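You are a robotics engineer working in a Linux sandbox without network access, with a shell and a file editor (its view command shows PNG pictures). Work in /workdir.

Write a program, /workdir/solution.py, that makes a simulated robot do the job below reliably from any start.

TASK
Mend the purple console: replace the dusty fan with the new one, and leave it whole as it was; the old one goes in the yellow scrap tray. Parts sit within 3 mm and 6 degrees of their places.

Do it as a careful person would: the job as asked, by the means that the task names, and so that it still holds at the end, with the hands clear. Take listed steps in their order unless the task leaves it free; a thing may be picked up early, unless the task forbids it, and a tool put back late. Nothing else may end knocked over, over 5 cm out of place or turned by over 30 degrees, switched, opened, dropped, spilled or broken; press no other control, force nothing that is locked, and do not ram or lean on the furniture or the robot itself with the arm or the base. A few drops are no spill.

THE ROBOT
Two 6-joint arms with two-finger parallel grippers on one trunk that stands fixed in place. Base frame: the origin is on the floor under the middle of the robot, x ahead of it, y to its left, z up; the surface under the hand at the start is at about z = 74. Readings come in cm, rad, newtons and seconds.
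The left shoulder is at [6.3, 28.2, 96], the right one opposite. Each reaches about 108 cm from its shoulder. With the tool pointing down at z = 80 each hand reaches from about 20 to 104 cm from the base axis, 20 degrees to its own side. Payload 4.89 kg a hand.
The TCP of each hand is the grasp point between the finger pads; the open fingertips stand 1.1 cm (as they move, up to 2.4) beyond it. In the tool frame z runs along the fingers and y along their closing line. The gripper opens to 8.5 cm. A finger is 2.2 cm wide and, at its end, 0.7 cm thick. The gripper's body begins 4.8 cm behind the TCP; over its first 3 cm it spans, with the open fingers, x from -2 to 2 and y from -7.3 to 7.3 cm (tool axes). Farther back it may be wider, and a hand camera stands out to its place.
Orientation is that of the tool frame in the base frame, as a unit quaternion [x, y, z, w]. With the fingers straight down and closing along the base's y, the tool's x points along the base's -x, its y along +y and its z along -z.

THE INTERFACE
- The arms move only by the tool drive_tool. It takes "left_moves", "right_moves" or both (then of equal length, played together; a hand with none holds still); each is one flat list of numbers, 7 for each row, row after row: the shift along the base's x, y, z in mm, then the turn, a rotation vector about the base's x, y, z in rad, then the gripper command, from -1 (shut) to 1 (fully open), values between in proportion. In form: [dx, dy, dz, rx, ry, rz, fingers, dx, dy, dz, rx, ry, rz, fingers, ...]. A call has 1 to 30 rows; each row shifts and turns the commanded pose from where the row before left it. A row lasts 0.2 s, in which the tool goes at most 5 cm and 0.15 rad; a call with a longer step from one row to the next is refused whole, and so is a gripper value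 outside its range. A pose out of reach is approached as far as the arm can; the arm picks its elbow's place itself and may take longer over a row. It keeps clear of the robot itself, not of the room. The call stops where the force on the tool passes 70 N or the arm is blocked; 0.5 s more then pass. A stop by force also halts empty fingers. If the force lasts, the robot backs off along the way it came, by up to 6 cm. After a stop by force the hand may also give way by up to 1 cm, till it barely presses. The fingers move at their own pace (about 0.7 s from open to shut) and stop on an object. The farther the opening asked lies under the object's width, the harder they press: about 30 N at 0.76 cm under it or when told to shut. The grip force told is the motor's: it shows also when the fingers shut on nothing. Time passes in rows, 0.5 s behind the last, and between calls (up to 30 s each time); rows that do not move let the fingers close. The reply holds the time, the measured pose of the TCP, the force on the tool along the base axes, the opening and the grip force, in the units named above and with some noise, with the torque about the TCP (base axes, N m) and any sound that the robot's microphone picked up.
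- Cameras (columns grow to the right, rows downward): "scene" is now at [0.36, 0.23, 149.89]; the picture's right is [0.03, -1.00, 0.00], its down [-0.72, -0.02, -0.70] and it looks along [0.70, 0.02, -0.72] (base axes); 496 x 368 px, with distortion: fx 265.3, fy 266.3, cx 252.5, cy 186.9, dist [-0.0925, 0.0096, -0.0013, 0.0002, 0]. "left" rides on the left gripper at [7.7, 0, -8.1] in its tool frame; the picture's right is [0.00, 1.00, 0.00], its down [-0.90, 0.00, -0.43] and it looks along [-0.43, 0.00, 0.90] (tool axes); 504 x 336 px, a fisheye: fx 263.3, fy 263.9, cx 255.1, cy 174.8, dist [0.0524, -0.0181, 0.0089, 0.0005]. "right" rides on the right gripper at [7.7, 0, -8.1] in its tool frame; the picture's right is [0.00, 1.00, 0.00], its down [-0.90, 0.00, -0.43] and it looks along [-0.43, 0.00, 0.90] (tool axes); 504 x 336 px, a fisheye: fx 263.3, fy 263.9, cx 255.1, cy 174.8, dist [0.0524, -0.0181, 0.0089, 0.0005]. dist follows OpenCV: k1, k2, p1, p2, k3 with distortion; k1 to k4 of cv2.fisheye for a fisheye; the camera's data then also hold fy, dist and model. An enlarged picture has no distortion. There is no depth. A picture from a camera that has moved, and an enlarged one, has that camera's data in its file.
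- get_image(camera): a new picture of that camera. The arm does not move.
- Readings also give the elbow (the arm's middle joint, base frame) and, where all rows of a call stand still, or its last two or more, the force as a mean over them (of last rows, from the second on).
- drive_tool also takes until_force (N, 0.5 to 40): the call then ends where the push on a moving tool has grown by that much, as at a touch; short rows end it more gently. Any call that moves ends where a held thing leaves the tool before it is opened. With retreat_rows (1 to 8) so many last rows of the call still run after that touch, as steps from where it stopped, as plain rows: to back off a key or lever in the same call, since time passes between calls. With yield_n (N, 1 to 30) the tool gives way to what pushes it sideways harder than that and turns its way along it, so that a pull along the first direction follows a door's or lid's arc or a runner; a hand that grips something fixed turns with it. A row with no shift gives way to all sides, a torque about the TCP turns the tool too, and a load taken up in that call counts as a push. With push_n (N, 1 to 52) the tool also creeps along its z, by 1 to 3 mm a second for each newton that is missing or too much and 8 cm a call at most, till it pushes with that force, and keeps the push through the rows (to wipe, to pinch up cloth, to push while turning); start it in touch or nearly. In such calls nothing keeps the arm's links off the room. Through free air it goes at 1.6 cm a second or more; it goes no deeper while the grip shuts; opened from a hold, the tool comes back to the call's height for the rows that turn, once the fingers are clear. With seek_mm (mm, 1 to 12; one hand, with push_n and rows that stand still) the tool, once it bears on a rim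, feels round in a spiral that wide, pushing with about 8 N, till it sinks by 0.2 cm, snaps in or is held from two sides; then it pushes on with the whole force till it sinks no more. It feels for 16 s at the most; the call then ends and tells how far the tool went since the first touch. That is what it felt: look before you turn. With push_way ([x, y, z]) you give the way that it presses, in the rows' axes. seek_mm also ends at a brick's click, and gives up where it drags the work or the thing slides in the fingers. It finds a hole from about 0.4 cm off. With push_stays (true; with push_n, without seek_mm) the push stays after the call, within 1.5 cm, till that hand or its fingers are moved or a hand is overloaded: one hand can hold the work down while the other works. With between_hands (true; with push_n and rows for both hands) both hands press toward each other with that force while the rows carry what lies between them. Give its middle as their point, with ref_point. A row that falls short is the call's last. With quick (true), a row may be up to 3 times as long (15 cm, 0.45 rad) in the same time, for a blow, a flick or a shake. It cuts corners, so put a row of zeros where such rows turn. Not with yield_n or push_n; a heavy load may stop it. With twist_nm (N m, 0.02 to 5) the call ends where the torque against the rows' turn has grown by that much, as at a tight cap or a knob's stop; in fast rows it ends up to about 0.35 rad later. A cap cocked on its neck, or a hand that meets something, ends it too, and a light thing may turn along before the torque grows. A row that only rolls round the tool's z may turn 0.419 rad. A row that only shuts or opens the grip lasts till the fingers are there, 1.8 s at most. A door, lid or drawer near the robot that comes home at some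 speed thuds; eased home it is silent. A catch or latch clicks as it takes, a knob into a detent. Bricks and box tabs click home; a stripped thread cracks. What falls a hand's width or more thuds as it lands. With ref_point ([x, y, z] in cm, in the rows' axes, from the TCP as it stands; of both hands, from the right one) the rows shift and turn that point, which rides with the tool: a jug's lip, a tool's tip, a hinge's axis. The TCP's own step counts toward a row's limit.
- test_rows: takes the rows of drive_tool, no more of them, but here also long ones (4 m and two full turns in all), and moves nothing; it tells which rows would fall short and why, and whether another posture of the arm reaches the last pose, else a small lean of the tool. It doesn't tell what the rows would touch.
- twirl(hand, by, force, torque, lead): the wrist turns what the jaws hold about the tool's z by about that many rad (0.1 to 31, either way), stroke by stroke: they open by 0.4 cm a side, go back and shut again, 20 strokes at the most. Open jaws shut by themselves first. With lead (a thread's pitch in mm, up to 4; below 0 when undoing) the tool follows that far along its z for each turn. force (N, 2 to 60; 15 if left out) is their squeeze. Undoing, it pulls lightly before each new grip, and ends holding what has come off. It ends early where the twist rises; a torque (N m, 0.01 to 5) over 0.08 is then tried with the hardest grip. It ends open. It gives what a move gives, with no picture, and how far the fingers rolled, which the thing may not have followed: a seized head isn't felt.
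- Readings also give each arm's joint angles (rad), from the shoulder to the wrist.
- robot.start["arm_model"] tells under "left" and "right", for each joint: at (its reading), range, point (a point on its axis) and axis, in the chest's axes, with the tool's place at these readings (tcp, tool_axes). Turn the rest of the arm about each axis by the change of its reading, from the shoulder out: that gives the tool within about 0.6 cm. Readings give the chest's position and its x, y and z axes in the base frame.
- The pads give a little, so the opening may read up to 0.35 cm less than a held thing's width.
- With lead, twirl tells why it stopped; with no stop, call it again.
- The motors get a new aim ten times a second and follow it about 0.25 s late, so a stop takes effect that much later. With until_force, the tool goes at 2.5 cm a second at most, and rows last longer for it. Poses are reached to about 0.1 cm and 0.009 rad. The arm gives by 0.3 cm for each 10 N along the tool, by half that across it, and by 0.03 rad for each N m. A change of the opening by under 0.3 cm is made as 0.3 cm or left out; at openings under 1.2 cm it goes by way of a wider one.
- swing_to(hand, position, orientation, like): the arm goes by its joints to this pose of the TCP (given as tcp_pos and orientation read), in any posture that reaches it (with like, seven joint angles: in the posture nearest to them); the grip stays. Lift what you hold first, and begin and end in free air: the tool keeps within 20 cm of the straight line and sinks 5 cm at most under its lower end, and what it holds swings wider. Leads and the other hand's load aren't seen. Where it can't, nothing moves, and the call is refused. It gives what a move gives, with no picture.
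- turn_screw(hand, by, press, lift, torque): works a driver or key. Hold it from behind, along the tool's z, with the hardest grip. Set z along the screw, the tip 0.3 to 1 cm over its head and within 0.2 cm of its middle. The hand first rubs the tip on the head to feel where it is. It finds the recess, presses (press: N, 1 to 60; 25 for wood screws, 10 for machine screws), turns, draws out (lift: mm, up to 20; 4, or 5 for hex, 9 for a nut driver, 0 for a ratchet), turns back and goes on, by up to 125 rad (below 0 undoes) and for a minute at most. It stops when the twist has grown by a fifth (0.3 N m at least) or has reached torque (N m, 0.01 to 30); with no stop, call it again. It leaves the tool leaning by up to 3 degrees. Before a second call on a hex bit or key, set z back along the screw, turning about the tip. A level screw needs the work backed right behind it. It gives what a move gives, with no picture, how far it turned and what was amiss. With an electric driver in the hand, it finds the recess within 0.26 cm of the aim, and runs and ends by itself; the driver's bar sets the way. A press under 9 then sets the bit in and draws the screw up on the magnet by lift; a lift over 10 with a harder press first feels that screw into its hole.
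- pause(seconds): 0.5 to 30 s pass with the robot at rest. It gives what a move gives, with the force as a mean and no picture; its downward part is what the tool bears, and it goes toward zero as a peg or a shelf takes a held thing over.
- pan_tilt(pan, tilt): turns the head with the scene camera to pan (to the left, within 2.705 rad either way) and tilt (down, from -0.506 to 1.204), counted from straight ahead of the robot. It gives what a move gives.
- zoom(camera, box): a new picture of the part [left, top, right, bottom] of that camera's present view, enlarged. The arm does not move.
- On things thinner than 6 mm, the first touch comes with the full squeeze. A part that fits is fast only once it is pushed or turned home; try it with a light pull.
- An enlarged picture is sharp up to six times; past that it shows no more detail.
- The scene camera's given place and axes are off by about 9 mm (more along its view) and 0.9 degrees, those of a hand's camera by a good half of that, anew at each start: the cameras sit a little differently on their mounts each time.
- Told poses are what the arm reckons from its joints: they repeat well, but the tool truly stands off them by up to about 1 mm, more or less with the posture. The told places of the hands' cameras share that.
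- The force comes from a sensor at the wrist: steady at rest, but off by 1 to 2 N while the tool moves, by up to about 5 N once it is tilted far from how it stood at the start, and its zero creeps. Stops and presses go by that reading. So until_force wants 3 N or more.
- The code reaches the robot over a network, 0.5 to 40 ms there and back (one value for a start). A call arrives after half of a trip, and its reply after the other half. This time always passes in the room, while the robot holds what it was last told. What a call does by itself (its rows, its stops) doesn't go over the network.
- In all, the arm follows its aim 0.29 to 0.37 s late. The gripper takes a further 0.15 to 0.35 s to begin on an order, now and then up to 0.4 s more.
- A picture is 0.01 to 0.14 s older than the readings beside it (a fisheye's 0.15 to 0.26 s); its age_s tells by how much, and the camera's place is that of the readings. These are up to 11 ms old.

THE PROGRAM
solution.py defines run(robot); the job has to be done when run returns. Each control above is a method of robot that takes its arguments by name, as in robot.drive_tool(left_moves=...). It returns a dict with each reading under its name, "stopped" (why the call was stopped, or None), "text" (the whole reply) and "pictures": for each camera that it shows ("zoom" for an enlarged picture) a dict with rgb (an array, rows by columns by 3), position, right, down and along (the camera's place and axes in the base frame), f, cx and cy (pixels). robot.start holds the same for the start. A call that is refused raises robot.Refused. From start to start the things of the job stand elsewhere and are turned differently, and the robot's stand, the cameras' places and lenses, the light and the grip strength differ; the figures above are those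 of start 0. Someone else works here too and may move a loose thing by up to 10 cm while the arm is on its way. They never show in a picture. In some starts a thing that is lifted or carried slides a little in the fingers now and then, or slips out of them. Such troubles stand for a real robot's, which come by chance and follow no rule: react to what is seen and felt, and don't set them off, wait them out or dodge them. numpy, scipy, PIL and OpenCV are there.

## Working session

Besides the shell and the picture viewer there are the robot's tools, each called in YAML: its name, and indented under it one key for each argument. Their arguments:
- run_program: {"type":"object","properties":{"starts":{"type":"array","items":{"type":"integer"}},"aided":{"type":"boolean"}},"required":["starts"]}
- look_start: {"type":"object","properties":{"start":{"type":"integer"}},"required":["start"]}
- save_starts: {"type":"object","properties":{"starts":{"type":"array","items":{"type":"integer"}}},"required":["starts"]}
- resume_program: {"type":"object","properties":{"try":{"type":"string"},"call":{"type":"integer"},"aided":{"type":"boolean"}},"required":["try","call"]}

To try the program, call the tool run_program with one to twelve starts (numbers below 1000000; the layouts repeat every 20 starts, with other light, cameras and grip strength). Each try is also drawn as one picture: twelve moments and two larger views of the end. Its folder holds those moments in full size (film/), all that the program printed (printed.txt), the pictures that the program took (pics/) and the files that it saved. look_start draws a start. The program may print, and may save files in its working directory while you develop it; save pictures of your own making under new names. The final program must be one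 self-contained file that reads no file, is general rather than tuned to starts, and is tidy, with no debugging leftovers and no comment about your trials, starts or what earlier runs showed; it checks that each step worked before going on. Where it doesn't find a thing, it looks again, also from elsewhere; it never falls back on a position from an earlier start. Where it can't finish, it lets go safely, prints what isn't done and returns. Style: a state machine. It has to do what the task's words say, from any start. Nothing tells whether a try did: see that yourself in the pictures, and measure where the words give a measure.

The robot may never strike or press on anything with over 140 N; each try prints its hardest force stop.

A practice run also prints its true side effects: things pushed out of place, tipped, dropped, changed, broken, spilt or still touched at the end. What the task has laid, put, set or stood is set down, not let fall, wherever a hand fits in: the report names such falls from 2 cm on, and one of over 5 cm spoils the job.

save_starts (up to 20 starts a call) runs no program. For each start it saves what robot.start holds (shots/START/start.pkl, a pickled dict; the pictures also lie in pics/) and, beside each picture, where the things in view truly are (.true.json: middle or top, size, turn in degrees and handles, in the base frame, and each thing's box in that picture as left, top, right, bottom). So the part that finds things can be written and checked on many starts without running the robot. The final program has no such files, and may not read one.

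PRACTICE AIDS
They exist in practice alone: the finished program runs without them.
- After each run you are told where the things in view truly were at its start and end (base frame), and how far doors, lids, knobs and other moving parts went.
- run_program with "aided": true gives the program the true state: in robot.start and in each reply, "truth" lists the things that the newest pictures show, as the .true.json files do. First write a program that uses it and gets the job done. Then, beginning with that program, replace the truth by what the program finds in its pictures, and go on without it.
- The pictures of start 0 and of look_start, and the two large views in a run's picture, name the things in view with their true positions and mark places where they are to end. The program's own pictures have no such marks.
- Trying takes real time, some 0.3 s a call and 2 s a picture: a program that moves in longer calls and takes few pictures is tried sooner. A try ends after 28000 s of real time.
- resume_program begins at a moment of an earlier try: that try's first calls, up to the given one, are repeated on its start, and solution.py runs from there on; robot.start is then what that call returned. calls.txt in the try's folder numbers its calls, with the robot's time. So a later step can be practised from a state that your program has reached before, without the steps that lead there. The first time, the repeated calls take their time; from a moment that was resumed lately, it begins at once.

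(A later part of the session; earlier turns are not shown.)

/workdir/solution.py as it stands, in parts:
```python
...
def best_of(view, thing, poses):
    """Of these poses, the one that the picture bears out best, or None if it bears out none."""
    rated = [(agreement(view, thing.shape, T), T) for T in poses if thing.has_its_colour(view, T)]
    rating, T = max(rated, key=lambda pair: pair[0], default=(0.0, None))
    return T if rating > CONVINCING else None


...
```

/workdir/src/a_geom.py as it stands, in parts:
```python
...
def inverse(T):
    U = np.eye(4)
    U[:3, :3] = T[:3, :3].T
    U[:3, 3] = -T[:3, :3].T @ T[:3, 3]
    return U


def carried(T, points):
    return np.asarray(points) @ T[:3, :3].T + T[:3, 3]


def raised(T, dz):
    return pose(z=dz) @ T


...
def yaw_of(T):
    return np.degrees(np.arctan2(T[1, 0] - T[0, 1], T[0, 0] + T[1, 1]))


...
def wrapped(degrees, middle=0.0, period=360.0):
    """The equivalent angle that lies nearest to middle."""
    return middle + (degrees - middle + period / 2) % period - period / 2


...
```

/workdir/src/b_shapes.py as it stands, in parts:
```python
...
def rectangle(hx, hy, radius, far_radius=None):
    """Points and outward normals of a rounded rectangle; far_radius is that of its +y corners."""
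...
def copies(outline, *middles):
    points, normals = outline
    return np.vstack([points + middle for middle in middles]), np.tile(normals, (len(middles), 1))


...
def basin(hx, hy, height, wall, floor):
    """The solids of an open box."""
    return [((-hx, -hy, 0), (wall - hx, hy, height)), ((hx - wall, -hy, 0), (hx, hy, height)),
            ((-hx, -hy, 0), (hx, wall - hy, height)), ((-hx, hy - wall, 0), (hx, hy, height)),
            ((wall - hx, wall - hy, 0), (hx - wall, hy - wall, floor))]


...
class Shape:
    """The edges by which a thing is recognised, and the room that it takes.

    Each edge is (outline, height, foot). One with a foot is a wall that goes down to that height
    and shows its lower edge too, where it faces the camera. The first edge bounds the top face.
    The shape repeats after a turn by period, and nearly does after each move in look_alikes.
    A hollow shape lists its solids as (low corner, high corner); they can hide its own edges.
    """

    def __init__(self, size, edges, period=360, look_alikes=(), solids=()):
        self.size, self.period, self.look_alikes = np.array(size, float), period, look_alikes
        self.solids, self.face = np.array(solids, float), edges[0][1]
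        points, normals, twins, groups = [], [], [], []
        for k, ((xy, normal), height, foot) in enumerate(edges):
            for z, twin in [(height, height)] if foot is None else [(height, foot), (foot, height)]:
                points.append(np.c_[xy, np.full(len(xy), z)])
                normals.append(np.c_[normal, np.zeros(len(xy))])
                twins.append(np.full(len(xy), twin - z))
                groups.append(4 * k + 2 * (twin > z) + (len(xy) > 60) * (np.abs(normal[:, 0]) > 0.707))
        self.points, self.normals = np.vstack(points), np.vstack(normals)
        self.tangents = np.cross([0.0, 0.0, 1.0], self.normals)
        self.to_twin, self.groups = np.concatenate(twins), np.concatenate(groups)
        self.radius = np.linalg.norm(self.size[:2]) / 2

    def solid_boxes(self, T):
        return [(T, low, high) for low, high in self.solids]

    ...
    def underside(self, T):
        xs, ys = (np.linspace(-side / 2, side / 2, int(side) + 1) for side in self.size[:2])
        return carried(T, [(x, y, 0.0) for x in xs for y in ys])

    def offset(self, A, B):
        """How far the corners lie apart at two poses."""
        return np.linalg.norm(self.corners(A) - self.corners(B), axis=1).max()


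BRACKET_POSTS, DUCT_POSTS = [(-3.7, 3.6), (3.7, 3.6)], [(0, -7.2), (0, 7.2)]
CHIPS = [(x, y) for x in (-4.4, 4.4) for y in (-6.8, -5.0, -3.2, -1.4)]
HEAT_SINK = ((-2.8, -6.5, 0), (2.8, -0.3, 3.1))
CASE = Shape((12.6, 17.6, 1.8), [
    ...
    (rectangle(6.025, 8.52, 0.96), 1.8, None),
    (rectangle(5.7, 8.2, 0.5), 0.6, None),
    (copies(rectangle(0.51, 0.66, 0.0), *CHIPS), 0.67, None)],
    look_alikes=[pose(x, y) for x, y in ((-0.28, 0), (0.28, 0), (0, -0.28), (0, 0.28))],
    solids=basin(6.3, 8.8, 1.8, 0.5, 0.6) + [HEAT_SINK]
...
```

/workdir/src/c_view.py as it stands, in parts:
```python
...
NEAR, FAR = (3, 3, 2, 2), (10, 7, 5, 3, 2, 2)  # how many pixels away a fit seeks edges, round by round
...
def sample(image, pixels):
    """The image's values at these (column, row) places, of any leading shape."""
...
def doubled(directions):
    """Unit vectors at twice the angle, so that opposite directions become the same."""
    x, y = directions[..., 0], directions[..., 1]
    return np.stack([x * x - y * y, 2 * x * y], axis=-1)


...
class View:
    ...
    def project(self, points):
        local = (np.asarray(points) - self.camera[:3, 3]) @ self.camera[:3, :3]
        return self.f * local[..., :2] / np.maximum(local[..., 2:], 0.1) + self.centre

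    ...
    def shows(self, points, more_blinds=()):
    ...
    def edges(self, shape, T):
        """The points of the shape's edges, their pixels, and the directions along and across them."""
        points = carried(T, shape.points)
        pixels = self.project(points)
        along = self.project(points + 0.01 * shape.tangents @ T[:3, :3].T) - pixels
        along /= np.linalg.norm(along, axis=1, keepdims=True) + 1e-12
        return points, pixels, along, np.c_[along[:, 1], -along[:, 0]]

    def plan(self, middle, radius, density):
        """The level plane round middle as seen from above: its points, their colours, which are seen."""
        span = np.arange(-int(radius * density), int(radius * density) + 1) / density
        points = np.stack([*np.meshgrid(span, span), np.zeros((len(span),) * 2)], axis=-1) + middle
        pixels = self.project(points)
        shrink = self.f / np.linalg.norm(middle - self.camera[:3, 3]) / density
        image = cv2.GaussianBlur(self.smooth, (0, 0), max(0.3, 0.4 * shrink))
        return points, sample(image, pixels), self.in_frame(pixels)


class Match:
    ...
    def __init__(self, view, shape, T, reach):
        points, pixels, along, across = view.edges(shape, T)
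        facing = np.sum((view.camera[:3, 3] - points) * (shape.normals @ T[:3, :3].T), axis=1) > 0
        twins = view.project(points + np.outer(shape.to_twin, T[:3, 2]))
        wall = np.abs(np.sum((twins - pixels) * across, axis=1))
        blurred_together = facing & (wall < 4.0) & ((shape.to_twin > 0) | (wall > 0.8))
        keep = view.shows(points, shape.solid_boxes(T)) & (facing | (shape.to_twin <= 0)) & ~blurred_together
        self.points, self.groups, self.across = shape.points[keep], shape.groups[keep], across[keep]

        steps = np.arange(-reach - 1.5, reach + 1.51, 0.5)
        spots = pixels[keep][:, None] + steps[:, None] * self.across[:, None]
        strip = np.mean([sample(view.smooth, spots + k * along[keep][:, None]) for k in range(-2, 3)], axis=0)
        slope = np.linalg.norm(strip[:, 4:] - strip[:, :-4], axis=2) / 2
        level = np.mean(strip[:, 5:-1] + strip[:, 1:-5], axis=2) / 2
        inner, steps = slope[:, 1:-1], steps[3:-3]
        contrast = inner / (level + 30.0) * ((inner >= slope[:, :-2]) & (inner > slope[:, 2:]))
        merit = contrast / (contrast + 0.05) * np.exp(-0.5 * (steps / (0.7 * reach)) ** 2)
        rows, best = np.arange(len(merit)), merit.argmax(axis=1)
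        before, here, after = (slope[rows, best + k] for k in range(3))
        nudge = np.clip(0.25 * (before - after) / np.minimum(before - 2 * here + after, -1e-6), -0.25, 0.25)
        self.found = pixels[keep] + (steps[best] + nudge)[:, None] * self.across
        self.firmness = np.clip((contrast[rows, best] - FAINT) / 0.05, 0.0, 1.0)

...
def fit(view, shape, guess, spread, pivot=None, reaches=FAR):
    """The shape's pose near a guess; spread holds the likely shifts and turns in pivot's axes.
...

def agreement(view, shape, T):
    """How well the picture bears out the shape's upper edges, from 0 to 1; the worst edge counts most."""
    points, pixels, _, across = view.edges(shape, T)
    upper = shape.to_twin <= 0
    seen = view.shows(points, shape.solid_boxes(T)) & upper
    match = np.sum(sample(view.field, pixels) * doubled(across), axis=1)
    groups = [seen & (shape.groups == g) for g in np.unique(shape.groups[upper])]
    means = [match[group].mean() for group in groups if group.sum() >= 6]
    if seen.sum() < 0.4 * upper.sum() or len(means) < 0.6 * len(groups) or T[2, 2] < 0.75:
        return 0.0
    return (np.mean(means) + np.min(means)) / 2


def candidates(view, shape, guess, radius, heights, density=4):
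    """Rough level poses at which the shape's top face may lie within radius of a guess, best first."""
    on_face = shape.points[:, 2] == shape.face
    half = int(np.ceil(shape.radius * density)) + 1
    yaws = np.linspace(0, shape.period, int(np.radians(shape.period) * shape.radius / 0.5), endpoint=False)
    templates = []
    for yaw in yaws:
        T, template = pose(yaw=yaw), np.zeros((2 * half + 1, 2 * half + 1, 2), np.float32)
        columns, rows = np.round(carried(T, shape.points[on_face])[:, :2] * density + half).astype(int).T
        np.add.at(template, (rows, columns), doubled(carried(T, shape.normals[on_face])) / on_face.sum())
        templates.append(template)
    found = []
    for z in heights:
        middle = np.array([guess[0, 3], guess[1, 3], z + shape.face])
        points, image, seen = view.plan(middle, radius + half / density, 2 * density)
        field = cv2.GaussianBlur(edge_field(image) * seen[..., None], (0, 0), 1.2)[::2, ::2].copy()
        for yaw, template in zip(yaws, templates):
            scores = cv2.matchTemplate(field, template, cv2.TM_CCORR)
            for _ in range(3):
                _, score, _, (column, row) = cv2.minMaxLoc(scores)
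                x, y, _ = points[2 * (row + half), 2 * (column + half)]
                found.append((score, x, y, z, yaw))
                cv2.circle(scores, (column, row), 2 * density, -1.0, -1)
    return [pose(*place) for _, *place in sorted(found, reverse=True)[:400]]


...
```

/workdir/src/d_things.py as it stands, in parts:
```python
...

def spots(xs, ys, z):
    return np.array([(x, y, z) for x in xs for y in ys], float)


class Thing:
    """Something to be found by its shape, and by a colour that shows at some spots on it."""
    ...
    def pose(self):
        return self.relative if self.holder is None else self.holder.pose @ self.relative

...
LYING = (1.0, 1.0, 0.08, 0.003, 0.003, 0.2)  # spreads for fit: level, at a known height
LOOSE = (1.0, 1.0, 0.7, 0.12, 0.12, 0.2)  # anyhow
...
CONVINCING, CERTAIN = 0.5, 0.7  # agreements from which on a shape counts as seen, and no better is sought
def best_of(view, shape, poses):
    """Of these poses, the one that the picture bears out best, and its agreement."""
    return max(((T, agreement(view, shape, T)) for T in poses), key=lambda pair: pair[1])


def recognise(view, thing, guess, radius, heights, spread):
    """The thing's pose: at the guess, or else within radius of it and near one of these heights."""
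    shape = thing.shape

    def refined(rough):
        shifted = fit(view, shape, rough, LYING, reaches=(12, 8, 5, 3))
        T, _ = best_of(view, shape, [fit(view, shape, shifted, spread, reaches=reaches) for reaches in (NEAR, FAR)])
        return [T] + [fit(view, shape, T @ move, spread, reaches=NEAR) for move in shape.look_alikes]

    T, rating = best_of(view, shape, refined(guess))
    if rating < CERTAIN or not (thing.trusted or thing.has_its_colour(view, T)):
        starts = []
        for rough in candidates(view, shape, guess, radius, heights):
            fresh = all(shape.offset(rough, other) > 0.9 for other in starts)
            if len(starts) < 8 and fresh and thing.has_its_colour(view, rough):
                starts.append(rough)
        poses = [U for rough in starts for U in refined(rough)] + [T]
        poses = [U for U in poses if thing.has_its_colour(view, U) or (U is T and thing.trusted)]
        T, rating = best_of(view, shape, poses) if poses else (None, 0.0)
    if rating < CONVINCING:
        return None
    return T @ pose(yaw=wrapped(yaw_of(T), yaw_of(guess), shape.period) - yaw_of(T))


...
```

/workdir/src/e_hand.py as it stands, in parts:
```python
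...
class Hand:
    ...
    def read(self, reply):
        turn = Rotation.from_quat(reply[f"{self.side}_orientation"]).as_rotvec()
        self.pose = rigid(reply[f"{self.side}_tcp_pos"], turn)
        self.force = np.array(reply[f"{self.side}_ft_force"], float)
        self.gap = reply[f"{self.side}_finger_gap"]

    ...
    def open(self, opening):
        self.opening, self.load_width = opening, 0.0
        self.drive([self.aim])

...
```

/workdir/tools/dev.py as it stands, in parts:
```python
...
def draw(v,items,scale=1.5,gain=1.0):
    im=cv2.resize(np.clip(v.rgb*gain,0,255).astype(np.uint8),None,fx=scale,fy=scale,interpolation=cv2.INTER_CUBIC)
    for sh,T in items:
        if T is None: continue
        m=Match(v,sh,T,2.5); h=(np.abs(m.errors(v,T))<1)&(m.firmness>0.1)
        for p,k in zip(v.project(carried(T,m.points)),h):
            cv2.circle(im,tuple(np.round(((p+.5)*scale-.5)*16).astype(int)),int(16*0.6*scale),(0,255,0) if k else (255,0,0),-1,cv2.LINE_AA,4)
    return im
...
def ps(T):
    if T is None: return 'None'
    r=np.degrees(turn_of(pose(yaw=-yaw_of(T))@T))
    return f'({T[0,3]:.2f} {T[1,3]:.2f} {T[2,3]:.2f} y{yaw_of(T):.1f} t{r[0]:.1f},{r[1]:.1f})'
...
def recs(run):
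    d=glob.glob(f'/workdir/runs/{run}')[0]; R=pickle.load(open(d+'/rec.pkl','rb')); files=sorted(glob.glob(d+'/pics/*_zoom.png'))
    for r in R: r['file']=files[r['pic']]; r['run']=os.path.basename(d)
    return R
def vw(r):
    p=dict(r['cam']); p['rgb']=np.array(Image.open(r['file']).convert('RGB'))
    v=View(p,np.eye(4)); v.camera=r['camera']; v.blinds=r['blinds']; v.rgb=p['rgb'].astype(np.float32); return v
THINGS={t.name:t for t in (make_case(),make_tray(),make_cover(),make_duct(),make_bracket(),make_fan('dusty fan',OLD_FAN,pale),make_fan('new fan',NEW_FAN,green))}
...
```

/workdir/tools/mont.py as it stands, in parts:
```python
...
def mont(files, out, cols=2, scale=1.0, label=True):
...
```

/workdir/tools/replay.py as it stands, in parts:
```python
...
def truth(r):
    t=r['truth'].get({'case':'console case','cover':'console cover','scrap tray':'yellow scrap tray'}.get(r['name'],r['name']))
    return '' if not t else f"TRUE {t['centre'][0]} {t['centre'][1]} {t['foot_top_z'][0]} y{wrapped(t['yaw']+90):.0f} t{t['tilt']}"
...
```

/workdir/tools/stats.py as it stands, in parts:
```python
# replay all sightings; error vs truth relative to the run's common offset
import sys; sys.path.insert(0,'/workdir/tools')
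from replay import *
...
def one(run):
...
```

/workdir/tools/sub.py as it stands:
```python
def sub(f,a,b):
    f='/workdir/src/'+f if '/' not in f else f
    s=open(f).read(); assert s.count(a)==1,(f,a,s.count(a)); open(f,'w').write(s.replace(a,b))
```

```bash
cd /workdir && cat > /tmp/e5.py <<'E'
import sys; sys.path.insert(0,'/workdir/tools')
from sub import sub
f='b_shapes.py'
sub(f,'''CHIPS = [(x, y) for x in (-4.4, 4.4) for y in (-6.8, -5.0, -3.2, -1.4)]
''','')
sub(f,'''    (rectangle(5.7, 8.2, 0.5), 0.6, None),
    (copies(rectangle(0.51, 0.66, 0.0), *CHIPS), 0.67, None)],
    look_alikes''','''    (rectangle(5.7, 8.2, 0.5), 0.6, None)],
    dim=1, period=180, look_alikes''')
sub(f,"def __init__(self, size, edges, period=360, look_alikes=(), solids=()):","def __init__(self, size, edges, dim=0, period=360, look_alikes=(), solids=()):")
sub(f,'''The first edge bounds the top face.
''','''The first edge bounds the top face,
    and the last dim ones may be lost in shadow.
''')
sub(f,'''        self.radius = np.linalg''','''        self.clear_groups = 4 * (len(edges) - dim)
        self.radius = np.linalg''')
f='c_view.py'
s=open('/workdir/src/'+f).read()
a=s.index('def agreement('); b=s.index('def candidates('); s=s[:a]+'''def agreement(view, shape, T):
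    """How well the picture bears out the shape's upper edges, from 0 to 1.

    The worst clear edge counts as much as all together; a wall's foot can stand in for its top.
    """
    points, pixels, _, across = view.edges(shape, T)
    upper = shape.to_twin <= 0
    seen = view.shows(points, shape.solid_boxes(T)) & upper
    groups = [g for g in np.unique(shape.groups) if np.sum(seen & (shape.groups == g)) >= 6]
    clear = [g for g in groups if g < shape.clear_groups]
    if seen.sum() < 0.35 * upper.sum() or len(clear) < shape.least_groups or T[2, 2] < 0.75:
        return 0.0
    feet = view.project(points + np.outer(shape.to_twin * view.faces(shape, T), T[:3, 2]))
    top, foot = (np.sum(sample(view.field, where) * doubled(across), axis=1) for where in (pixels, feet))
    overall = np.mean([top[seen & (shape.groups == g)].mean() for g in groups])
    worst = min(np.maximum(top, foot)[seen & (shape.groups == g)].mean() for g in clear)
    return (overall + worst) / 2


'''+s[b:]
open('/workdir/src/'+f,'w').write(s)
sub(f,'''        facing = np.sum((view.camera[:3, 3] - points) * (shape.normals @ T[:3, :3].T), axis=1) > 0
''','''        facing = view.faces(shape, T)
''')
sub(f,'''    def plan(self, middle''','''    def faces(self, shape, T):
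        """At which points of its edges the shape's side is turned to the camera."""
        return np.sum((carried(inverse(T), self.camera[:3, 3]) - shape.points) * shape.normals, axis=1) > 0

    def plan(self, middle''')
sub('b_shapes.py','''        self.clear_groups = 4 * (len(edges) - dim)
''','''        self.clear_groups = 4 * (len(edges) - dim)  # the groups with lower numbers are the clear ones
        self.least_groups = 0.6 * len(set(self.groups[(self.to_twin <= 0) & (self.groups < self.clear_groups)]))
''')
E
python3 /tmp/e5.py;  time python3 tools/stats.py 019 2>&1 | grep -v "held cover\|held air" | cut -c1-190
```

```text
case free 228 med [ 0.02  0.02 -0.04] p95 [0.08 0.07 0.08] a [0.   0.72 0.84]
scrap tray free 28 med [ 0.02  0.07 -0.05] p95 [0.07 0.11 0.11] a [0.88 0.89 0.97]
cover free 55 med [ 0.01  0.01 -0.02] p95 [0.07 0.07 0.06] a [0.86 0.91 0.93]
cover held 104 med [ 0.   -0.    0.01] p95 [0.07 0.07 0.24] a [0.81 0.85 0.88]
air duct free 119 med [0. 0. 0.] p95 [0.06 0.06 0.04] a [0.85 0.87 0.91]
air duct held 138 med [-0.01 -0.01  0.01] p95 [0.06 0.06 0.09] a [0.74 0.82 0.88]
fan bracket free 72 med [-0.01  0.03  0.04] p95 [0.07 0.09 0.15] a [0.83 0.85 0.94]
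fan bracket held 55 med [-0.01  0.04  0.01] p95 [0.08 0.1  0.12] a [0.61 0.75 0.88]
dusty fan free 35 med [-0.01 -0.03  0.06] p95 [0.06 0.1  0.16] a [0.82 0.85 0.9 ]
dusty fan held 21 med [-0.02  0.01  0.01] p95 [0.09 0.1  0.04] a [0.89 0.9  0.93]
new fan free 42 med [ 0.01 -0.02  0.06] p95 [0.06 0.16 0.14] a [0.78 0.78 0.86]
new fan held 33 med [ 0.    0.04 -0.  ] p95 [0.08 0.1  0.09] a [0.64 0.69 0.82]
   019_start5 20 held fan bracket (45.86 3.15 75.04 y0.1 t0.0,0.1) [45.9  3.  75.1] t0 a=0.61 0:0.82 1:0.44 4:0.70
   019_start5 33 free case (64.60 2.92 74.62 y0.2 t0.2,0.0) [64.6  3.1 74.7] t0 a=0.75 1:0.88 4:0.78 5:0.91 8:0.18 9:0.85
   019_start5 34 free case (64.57 3.18 74.64 y0.3 t0.1,-0.0) [64.6  3.1 74.7] t0 a=0.68 0:0.78 1:0.96 4:0.54 5:0.97 8:0.71 9:0.87
   019_start5 35 free case (64.59 3.18 74.63 y0.2 t0.1,0.0) [64.6  3.1 74.7] t0 a=0.69 0:0.80 1:0.95 4:0.56 5:0.96 8:0.80 9:0.86
   019_start5 39 held fan bracket (45.86 3.21 74.95 y-0.4 t0.0,0.3) [45.9  3.1 75. ] t0 a=0.63 0:0.86 1:0.49 4:0.73
   019_start5 43 free case (64.65 3.07 74.43 y-1.3 t0.1,-0.1) [64.5  2.9 74.7] t0 a=0.63 0:0.86 1:0.59 4:0.64 5:0.65 8:0.39
   019_start5 47 free case (64.48 2.98 74.63 y-0.1 t-0.0,0.1) [64.5  2.9 74.7] t0 a=0.00 0:0.92 1:0.72 4:0.95 5:0.86 8:0.53
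   019_start5 50 free air duct None [37.6 14.3 74. ] t0 a=0.00 
   019_start5 52 free air duct None [37.6 14.3 74. ] t0 a=0.00 
   019_start5 64 free air duct None [46.7  3.3 74. ] t0 a=0.00 
   019_start5 83 free case (64.48 2.99 74.62 y-0.2 t0.1,0.0) [64.5  2.9 74.7] t0 a=0.69 0:0.78 1:0.94 4:0.66 5:0.96 8:0.02 9:0.88
   019_start9 22 free scrap tray (69.72 16.22 74.33 y0.0 t-0.0,0.1) [69.5 16.2 74.7] t0 a=0.97 0:0.98 1:0.97
   019_start8 26 free dusty fan (64.83 -8.64 75.72 y-0.5 t-2.0,-0.5) [64.8 -8.4 75.3] t0 a=0.82 0:0.88 1:0.75 4:0.97 8:0.94
   019_start6 38 held new fan (70.01 6.60 79.82 y0.6 t0.1,0.0) [69.9  6.5 79.7] t0 a=0.67 0:0.54 1:0.71 4:0.98 8:0.87 12:0.86
   019_start6 65 free cover None [ 48.3 -12.6  74. ] t0 a=0.00 
   019_start1 34 free case (69.67 -6.95 74.70 y0.3 t-0.1,0.1) [69.7 -7.  74.7] t0 a=0.67 0:0.46 1:0.99 4:0.85 5:0.98 8:0.70 9:0.94
   019_start1 51 free new fan (69.63 -3.67 75.68 y0.1 t-1.9,-0.1) [69.7 -3.5 75.3] t0 a=0.78 0:0.89 1:0.70 4:0.94 8:0.94 12:0.80
   019_start10 17 free case (79.60 -7.13 74.67 y-0.4 t-0.0,0.1) [79.8 -7.  74.7] t0 a=0.83 0:0.94 1:0.87 4:0.87 5:0.83 8:0.81 9:0.58
   019_start11 33 held new fan (70.03 -8.61 79.69 y0.5 t0.3,-0.4) [70.  -8.6 79.7] t0 a=0.64 0:0.48 1:0.70 4:0.98 8:0.88 12:0.85
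   019_start11 35 held new fan (69.80 -8.56 75.24 y0.4 t0.2,0.1) [69.8 -8.5 75.3] t0 a=0.70 0:0.72 1:0.58 4:0.98 8:0.90 12:0.86
   019_start11 53 free case (69.70 -12.50 74.60 y0.0 t-0.1,0.0) [ 69.7 -12.1  74.7] t0 a=0.59 0:0.39 1:0.88 4:0.73 5:0.89 8:0.86 9:0.86
   019_start3 44 free air duct None [44.1  9.8 74. ] t0 a=0.00 
   019_start3 46 free air duct None [44.1  9.8 74. ] t0 a=0.00 
   019_start3 151 free case (70.90 -3.88 74.63 y4.4 t0.0,-0.2) [70.8 -3.7 74.7] t0 a=0.71 0:0.68 1:0.95 4:0.78 5:0.94 8:0.16 9:0.88
real	2m53.189s
user	5m4.811s
sys	0m0.780s
```

```bash
cd /workdir && cat > /tmp/t.py <<'E'
import sys; sys.path.insert(0,'tools')
from replay import *
ims=[]
for run,p,n in (('019_start10',17,'case'),('019_start5',33,'case'),('019_start5',43,'case'),('019_start11',53,'case'),('019_start3',151,'case')):
  for r in recs(run):
    if r['pic']==p and r['name']==n:
        v=vw(r); sh=THINGS[n].shape; print(run,p,truth(r),'guess',ps(r['guess']),'old',ps(r['T']))
        L=fit(v,sh,r['guess'],LYING,reaches=(12,8,5,3))
        H=[('tight',fit(v,sh,r['guess'],LYING,reaches=NEAR)),('near',fit(v,sh,L,LYING,reaches=NEAR)),('far',fit(v,sh,L,LYING))]
        H+=[(f'la',fit(v,sh,H[1][1]@m,LYING,reaches=NEAR)) for m in sh.look_alikes]
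        for nm,T in H:
            print('  ',nm,ps(T),f'{agreement(v,sh,T):.3f}',groups(v,sh,T), round((v.shows(carried(T,sh.points),sh.solid_boxes(T))&(sh.to_twin<=0)).sum()/(sh.to_twin<=0).sum(),2))
        if p in(17,43): ims.append(draw(v,[(sh,H[0][1])],1.6))
mont(ims,'view/m.png',2,label=False)
E
python3 /tmp/t.py
```

```text
019_start10 17 TRUE 79.8 -7.0 74.7 y0 t0 guess (79.56 -7.08 74.69 y-0.3 t0.0,0.0) old (79.61 -7.13 74.68 y-0.4 t0.0,0.1)
   tight (79.60 -7.13 74.67 y-0.4 t-0.0,0.1) 0.825 0:0.94 1:0.87 4:0.87 5:0.83 8:0.81 9:0.58 0.65
   near (79.41 -7.13 74.68 y-0.3 t-0.0,-0.0) 0.548 0:0.91 1:0.36 4:0.83 5:0.78 8:0.76 9:0.28 0.66
   far (79.40 -7.13 74.68 y-0.3 t-0.0,-0.0) 0.547 0:0.91 1:0.36 4:0.83 5:0.78 8:0.76 9:0.28 0.66
   la (79.18 -7.13 74.68 y-0.3 t-0.0,0.0) 0.342 0:0.88 1:0.11 4:0.77 5:0.32 8:0.72 9:0.31 0.67
   la (79.60 -7.13 74.67 y-0.4 t-0.0,0.1) 0.825 0:0.94 1:0.87 4:0.87 5:0.83 8:0.81 9:0.58 0.65
   la (79.40 -7.43 74.69 y-0.3 t-0.0,-0.0) 0.487 0:0.55 1:0.37 4:0.84 5:0.78 8:0.28 9:0.32 0.65
   la (79.40 -6.87 74.70 y-0.4 t-0.0,-0.0) 0.452 0:0.51 1:0.35 4:0.47 5:0.77 8:0.41 9:0.29 0.66
019_start5 33 TRUE 64.6 3.1 74.7 y0 t0 guess (64.62 3.17 74.62 y0.2 t0.0,0.0) old (64.60 2.91 74.62 y0.2 t0.1,-0.0)
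   tight (64.60 3.20 74.61 y0.2 t0.1,0.0) 0.693 0:0.78 1:0.95 4:0.58 5:0.94 8:0.76 9:0.86 0.61
   near (64.60 3.20 74.62 y0.2 t0.1,0.0) 0.693 0:0.78 1:0.95 4:0.58 5:0.94 8:0.76 9:0.86 0.61
   far (64.60 3.20 74.62 y0.2 t0.1,0.0) 0.693 0:0.78 1:0.95 4:0.58 5:0.94 8:0.76 9:0.86 0.61
   la (64.33 3.19 74.62 y0.2 t0.2,0.0) 0.508 0:0.68 1:0.46 4:0.50 5:0.46 8:0.73 9:0.50 0.62
   la (64.86 3.19 74.59 y0.3 t0.1,0.0) 0.537 0:0.67 1:0.49 4:0.50 5:0.51 8:0.77 9:0.56 0.61
   la (64.60 2.92 74.62 y0.2 t0.2,0.0) 0.751 1:0.88 4:0.78 5:0.91 8:0.18 9:0.85 0.55
   la (64.60 3.49 74.62 y0.3 t0.1,0.0) 0.303 0:0.52 1:0.91 4:0.02 5:0.92 8:0.27 9:0.88 0.6
019_start5 43 TRUE 64.5 2.9 74.7 y0 t0 guess (64.60 3.21 74.62 y0.2 t0.0,0.0) old (64.49 3.15 74.46 y0.2 t0.0,0.0)
   tight (64.65 3.35 74.62 y-0.0 t-0.0,-0.1) 0.299 0:0.20 1:0.30 4:0.72 5:0.80 8:-0.02 0.37
   near (64.64 3.05 74.64 y0.0 t0.0,-0.1) 0.000 0:0.88 1:0.28 4:0.94 5:0.79 8:0.65 0.35
   far (64.64 3.05 74.64 y0.0 t0.0,-0.1) 0.000 0:0.88 1:0.27 4:0.94 5:0.79 8:0.65 0.35
   la (64.32 3.06 74.64 y0.2 t0.0,-0.0) 0.000 0:0.86 1:0.79 4:0.93 5:0.13 8:0.67 0.35
   la (64.93 3.06 74.64 y0.2 t-0.0,-0.1) 0.497 0:0.85 1:0.76 4:0.88 5:0.32 8:0.58 0.36
   la (64.65 2.76 74.64 y0.0 t0.0,-0.1) 0.000 0:0.86 1:0.28 4:0.12 5:0.81 8:0.44 0.33
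   la (64.65 3.35 74.62 y-0.0 t0.0,-0.1) 0.297 0:0.20 1:0.30 4:0.73 5:0.80 8:-0.03 0.37
019_start11 53 TRUE 69.7 -12.1 74.7 y0 t0 guess (69.70 -14.96 74.62 y0.1 t0.0,0.0) old None
   tight (69.70 -15.02 74.61 y0.1 t-0.0,0.0) 0.113 0:0.08 1:0.67 4:-0.04 5:0.63 8:-0.37 9:0.61 0.52
   near (69.70 -14.72 74.61 y0.1 t0.0,0.0) 0.217 0:0.06 1:0.69 4:0.05 5:0.66 8:0.23 9:0.59 0.47
   far (69.70 -14.56 74.62 y0.1 t0.0,0.0) 0.256 0:0.11 1:0.71 4:0.10 5:0.67 8:0.24 9:0.61 0.42
   la (69.42 -14.72 74.62 y0.1 t-0.0,0.0) 0.124 0:0.08 1:0.47 4:0.04 5:0.32 8:0.11 9:0.21 0.48
   la (69.99 -14.72 74.61 y0.0 t0.0,0.0) 0.165 0:0.08 1:0.36 4:0.11 5:0.39 8:0.23 9:0.33 0.48
   la (69.70 -15.02 74.61 y0.1 t0.0,0.0) 0.114 0:0.08 1:0.67 4:-0.04 5:0.63 8:-0.37 9:0.61 0.52
   la (69.70 -14.48 74.62 y0.1 t0.0,0.0) 0.223 0:0.04 1:0.71 4:0.13 5:0.69 8:0.27 9:0.60 0.41
019_start3 151 TRUE 70.8 -3.7 74.7 y4 t0 guess (69.94 -2.86 74.68 y1.9 t0.0,0.0) old (70.88 -3.86 74.67 y4.4 t0.0,-0.0)
   tight (69.98 -2.76 74.60 y2.5 t-0.0,-0.0) 0.107 0:0.07 1:0.36 4:0.02 5:0.42 8:0.10 9:0.22 0.81
   near (70.19 -3.06 74.64 y1.2 t0.0,0.0) 0.177 0:0.03 1:0.42 4:0.25 5:0.53 8:0.22 9:0.46 0.81
   far (70.36 -3.09 74.60 y1.8 t-0.0,-0.0) 0.211 0:0.05 1:0.38 4:0.30 5:0.65 8:0.23 9:0.66 0.81
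   la (69.98 -3.07 74.64 y1.4 t-0.0,-0.0) 0.119 0:-0.00 1:0.43 4:0.23 5:0.36 8:0.20 9:0.24 0.81
   la (70.47 -3.05 74.61 y1.2 t0.0,0.0) 0.230 0:0.05 1:0.51 4:0.31 5:0.70 8:0.23 9:0.64 0.81
   la (70.19 -3.34 74.65 y1.2 t0.0,-0.0) 0.242 0:0.43 1:0.42 4:0.13 5:0.50 8:0.17 9:0.46 0.84
   la (70.19 -2.82 74.60 y1.2 t0.0,-0.0) 0.163 0:0.08 1:0.42 4:0.06 5:0.53 8:0.08 9:0.45 0.81
```

View /workdir/view/m.png

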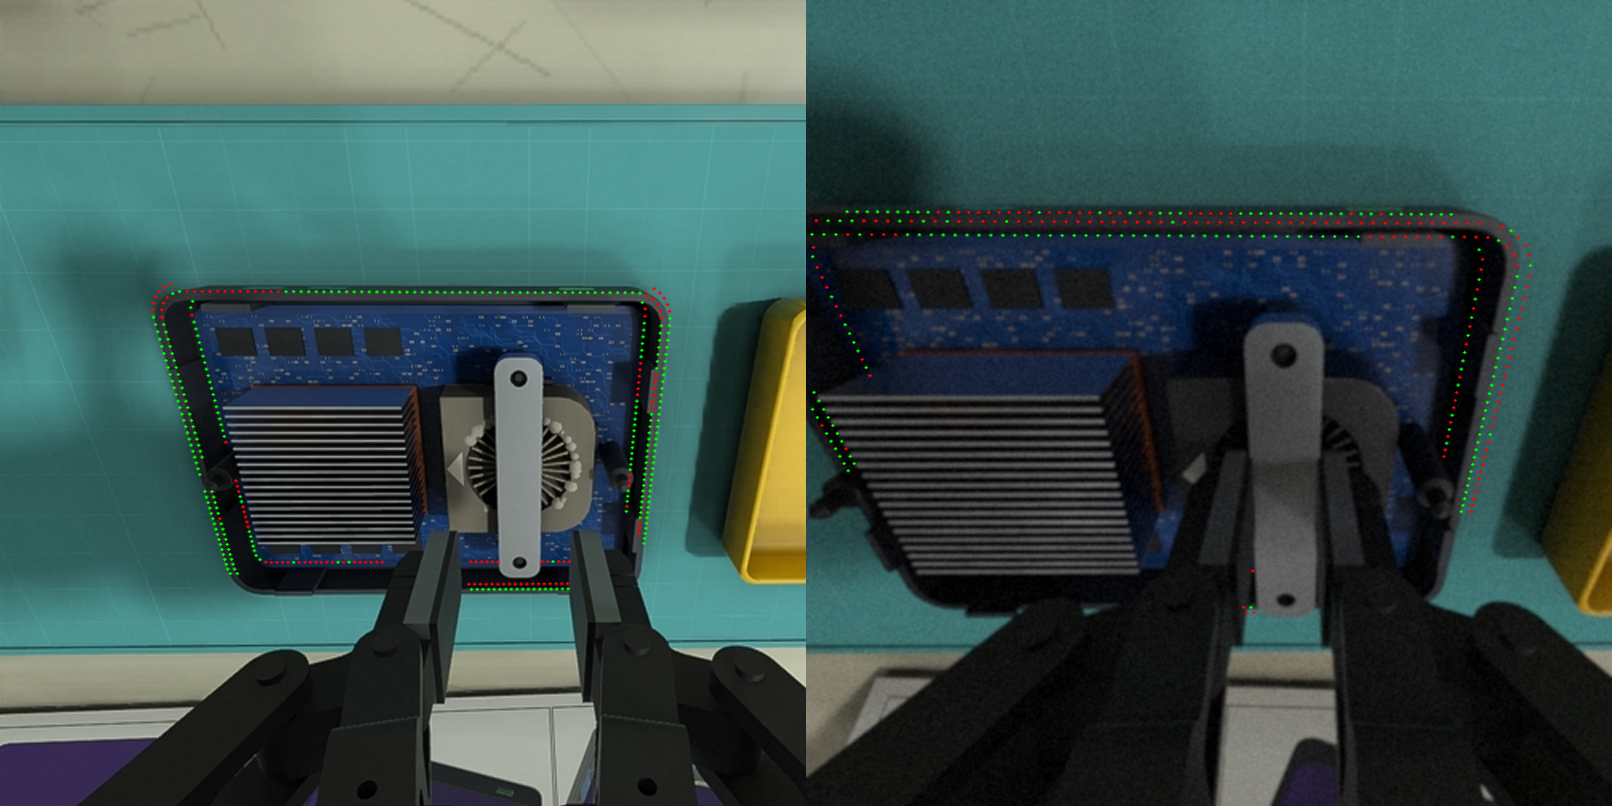

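```bash
cd /workdir && cat > /tmp/e6.py <<'E'
import sys; sys.path.insert(0,'/workdir/tools')
from sub import sub
sub('b_shapes.py','''    dim=1, period=180, look_alikes=[pose(x, y) for x, y in ((-0.28, 0), (0.28, 0), (0, -0.28), (0, 0.28))],
    solids=basin(6.3, 8.8, 1.8, 0.5, 0.6) + [HEAT_SINK]
''','''    dim=1, period=180,
    solids=basin(6.3, 8.8, 1.8, 0.5, 0.6) + [HEAT_SINK]
''')
f='c_view.py'
sub(f,"seen.sum() < 0.35 * upper.sum()","seen.sum() < 0.28 * upper.sum()")
sub(f,'''def agreement(view''','''def aligned(view, shape, T):
    """T after the small level shift that lays most of the shape's edges on edges of the picture.

    Where edges run close together, a fit alone may settle on the wrong one.
    """
    points, _, _, across = view.edges(shape, T)
    keep = view.shows(points, shape.solid_boxes(T)) & (view.faces(shape, T) | (shape.to_twin <= 0))
    shifts = spots(*[np.linspace(-0.6, 0.6, 21)] * 2, 0.0)
    field = sample(view.field, view.project(points[keep] + shifts[:, None]))
    return pose(*shifts[np.sum(field * doubled(across[keep]), axis=(1, 2)).argmax()]) @ T


def agreement(view''')
sub('d_things.py','''def spots(xs, ys, z):
    return np.array([(x, y, z) for x in xs for y in ys], float)


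''','')
sub('a_geom.py','''def raised(T, dz):''','''def spots(xs, ys, z):
    return np.array([(x, y, z) for x in xs for y in ys], float)


def raised(T, dz):''')
sub('b_shapes.py',"return carried(T, [(x, y, 0.0) for x in xs for y in ys])","return carried(T, spots(xs, ys, 0.0))")
f='d_things.py'
sub(f,'''        shifted = fit(view, shape, rough, LYING, reaches=(12, 8, 5, 3))
        T, _ = best_of(view, shape, [fit(view, shape, shifted, spread, reaches=reaches) for reaches in (NEAR, FAR)])
        return [T] + [fit(view, shape, T @ move, spread, reaches=NEAR) for move in shape.look_alikes]
''','''        rough = aligned(view, shape, fit(view, shape, shape.turned_like(rough, guess), LYING, reaches=(12, 8, 5, 3)))
        rounds = (NEAR, FAR) if spread is LOOSE else (NEAR,)
        T, _ = best_of(view, shape, [fit(view, shape, rough, spread, reaches=reaches) for reaches in rounds])
        return [T] + [fit(view, shape, T @ move, spread, reaches=NEAR) for move in shape.look_alikes]
''')
sub(f,'''    if rating < CONVINCING:
        return None
    return T @ pose(yaw=wrapped(yaw_of(T), yaw_of(guess), shape.period) - yaw_of(T))
''','''    return T if rating > CONVINCING else None
''')
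sub('b_shapes.py','''    def offset(self, A, B):''','''    def turned_like(self, T, other):
        """Of the poses that look the same as T, the one whose yaw is nearest to that of other."""
        return T @ pose(yaw=wrapped(yaw_of(T), yaw_of(other), self.period) - yaw_of(T))

    def offset(self, A, B):''')
E
python3 /tmp/e6.py;  time python3 tools/stats.py 019 2>&1 | grep -v "held cover\|held air\|None \[[34]" | cut -c1-190
```

```text
case free 228 med [ 0.02  0.02 -0.04] p95 [0.08 0.07 0.08] a [0.67 0.73 0.85]
scrap tray free 28 med [ 0.02  0.07 -0.05] p95 [0.08 0.12 0.11] a [0.88 0.89 0.95]
cover free 55 med [ 0.01  0.01 -0.02] p95 [0.07 0.07 0.06] a [0.86 0.91 0.93]
cover held 104 med [ 0.   -0.    0.01] p95 [0.07 0.07 0.24] a [0.81 0.85 0.88]
air duct free 120 med [ 0. -0.  0.] p95 [0.06 0.06 0.04] a [0.85 0.87 0.91]
air duct held 138 med [-0.01 -0.01  0.01] p95 [0.06 0.06 0.09] a [0.74 0.82 0.88]
fan bracket free 72 med [-0.01  0.03  0.04] p95 [0.07 0.09 0.15] a [0.83 0.85 0.94]
fan bracket held 55 med [-0.01  0.04  0.01] p95 [0.08 0.1  0.12] a [0.61 0.75 0.88]
dusty fan free 35 med [-0.01 -0.04  0.06] p95 [0.06 0.11 0.16] a [0.82 0.85 0.9 ]
dusty fan held 21 med [-0.02  0.01  0.01] p95 [0.09 0.1  0.04] a [0.89 0.9  0.93]
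new fan free 42 med [ 0.01 -0.01  0.05] p95 [0.06 0.16 0.13] a [0.77 0.78 0.86]
new fan held 33 med [ 0.    0.04 -0.  ] p95 [0.08 0.1  0.09] a [0.64 0.69 0.82]
   019_start5 20 held fan bracket (45.86 3.15 75.04 y0.1 t0.0,0.1) [45.9  3.  75.1] t0 a=0.61 0:0.82 1:0.44 4:0.70
   019_start5 33 free case (64.60 3.20 74.62 y0.2 t0.1,0.0) [64.6  3.1 74.7] t0 a=0.69 0:0.78 1:0.95 4:0.58 5:0.94 8:0.76 9:0.86
   019_start5 34 free case (64.57 3.18 74.64 y0.3 t0.1,-0.0) [64.6  3.1 74.7] t0 a=0.68 0:0.78 1:0.96 4:0.54 5:0.97 8:0.71 9:0.87
   019_start5 35 free case (64.59 3.18 74.63 y0.2 t0.1,0.0) [64.6  3.1 74.7] t0 a=0.69 0:0.80 1:0.95 4:0.55 5:0.96 8:0.80 9:0.86
   019_start5 39 held fan bracket (45.86 3.21 74.95 y-0.4 t0.0,0.3) [45.9  3.1 75. ] t0 a=0.63 0:0.86 1:0.49 4:0.73
   019_start5 83 free case (64.48 2.99 74.62 y-0.2 t0.1,0.0) [64.5  2.9 74.7] t0 a=0.69 0:0.78 1:0.94 4:0.66 5:0.96 8:0.03 9:0.88
   019_start8 26 free dusty fan (64.83 -8.64 75.72 y-0.5 t-2.0,-0.5) [64.8 -8.4 75.3] t0 a=0.82 0:0.88 1:0.75 4:0.97 8:0.94
   019_start6 38 held new fan (70.01 6.60 79.82 y0.6 t0.1,0.0) [69.9  6.5 79.7] t0 a=0.67 0:0.54 1:0.71 4:0.98 8:0.87 12:0.86
   019_start6 65 free cover None [ 48.3 -12.6  74. ] t0 a=0.00 
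   019_start1 34 free case (69.67 -6.95 74.70 y0.3 t-0.1,0.1) [69.7 -7.  74.7] t0 a=0.67 0:0.46 1:0.99 4:0.85 5:0.98 8:0.70 9:0.94
   019_start11 33 held new fan (70.03 -8.61 79.69 y0.5 t0.3,-0.4) [70.  -8.6 79.7] t0 a=0.64 0:0.48 1:0.70 4:0.98 8:0.88 12:0.85
   019_start11 35 held new fan (69.80 -8.56 75.24 y0.4 t0.2,0.1) [69.8 -8.5 75.3] t0 a=0.70 0:0.72 1:0.58 4:0.98 8:0.90 12:0.86
real	1m51.681s
user	3m20.051s
sys	0m1.322s
```

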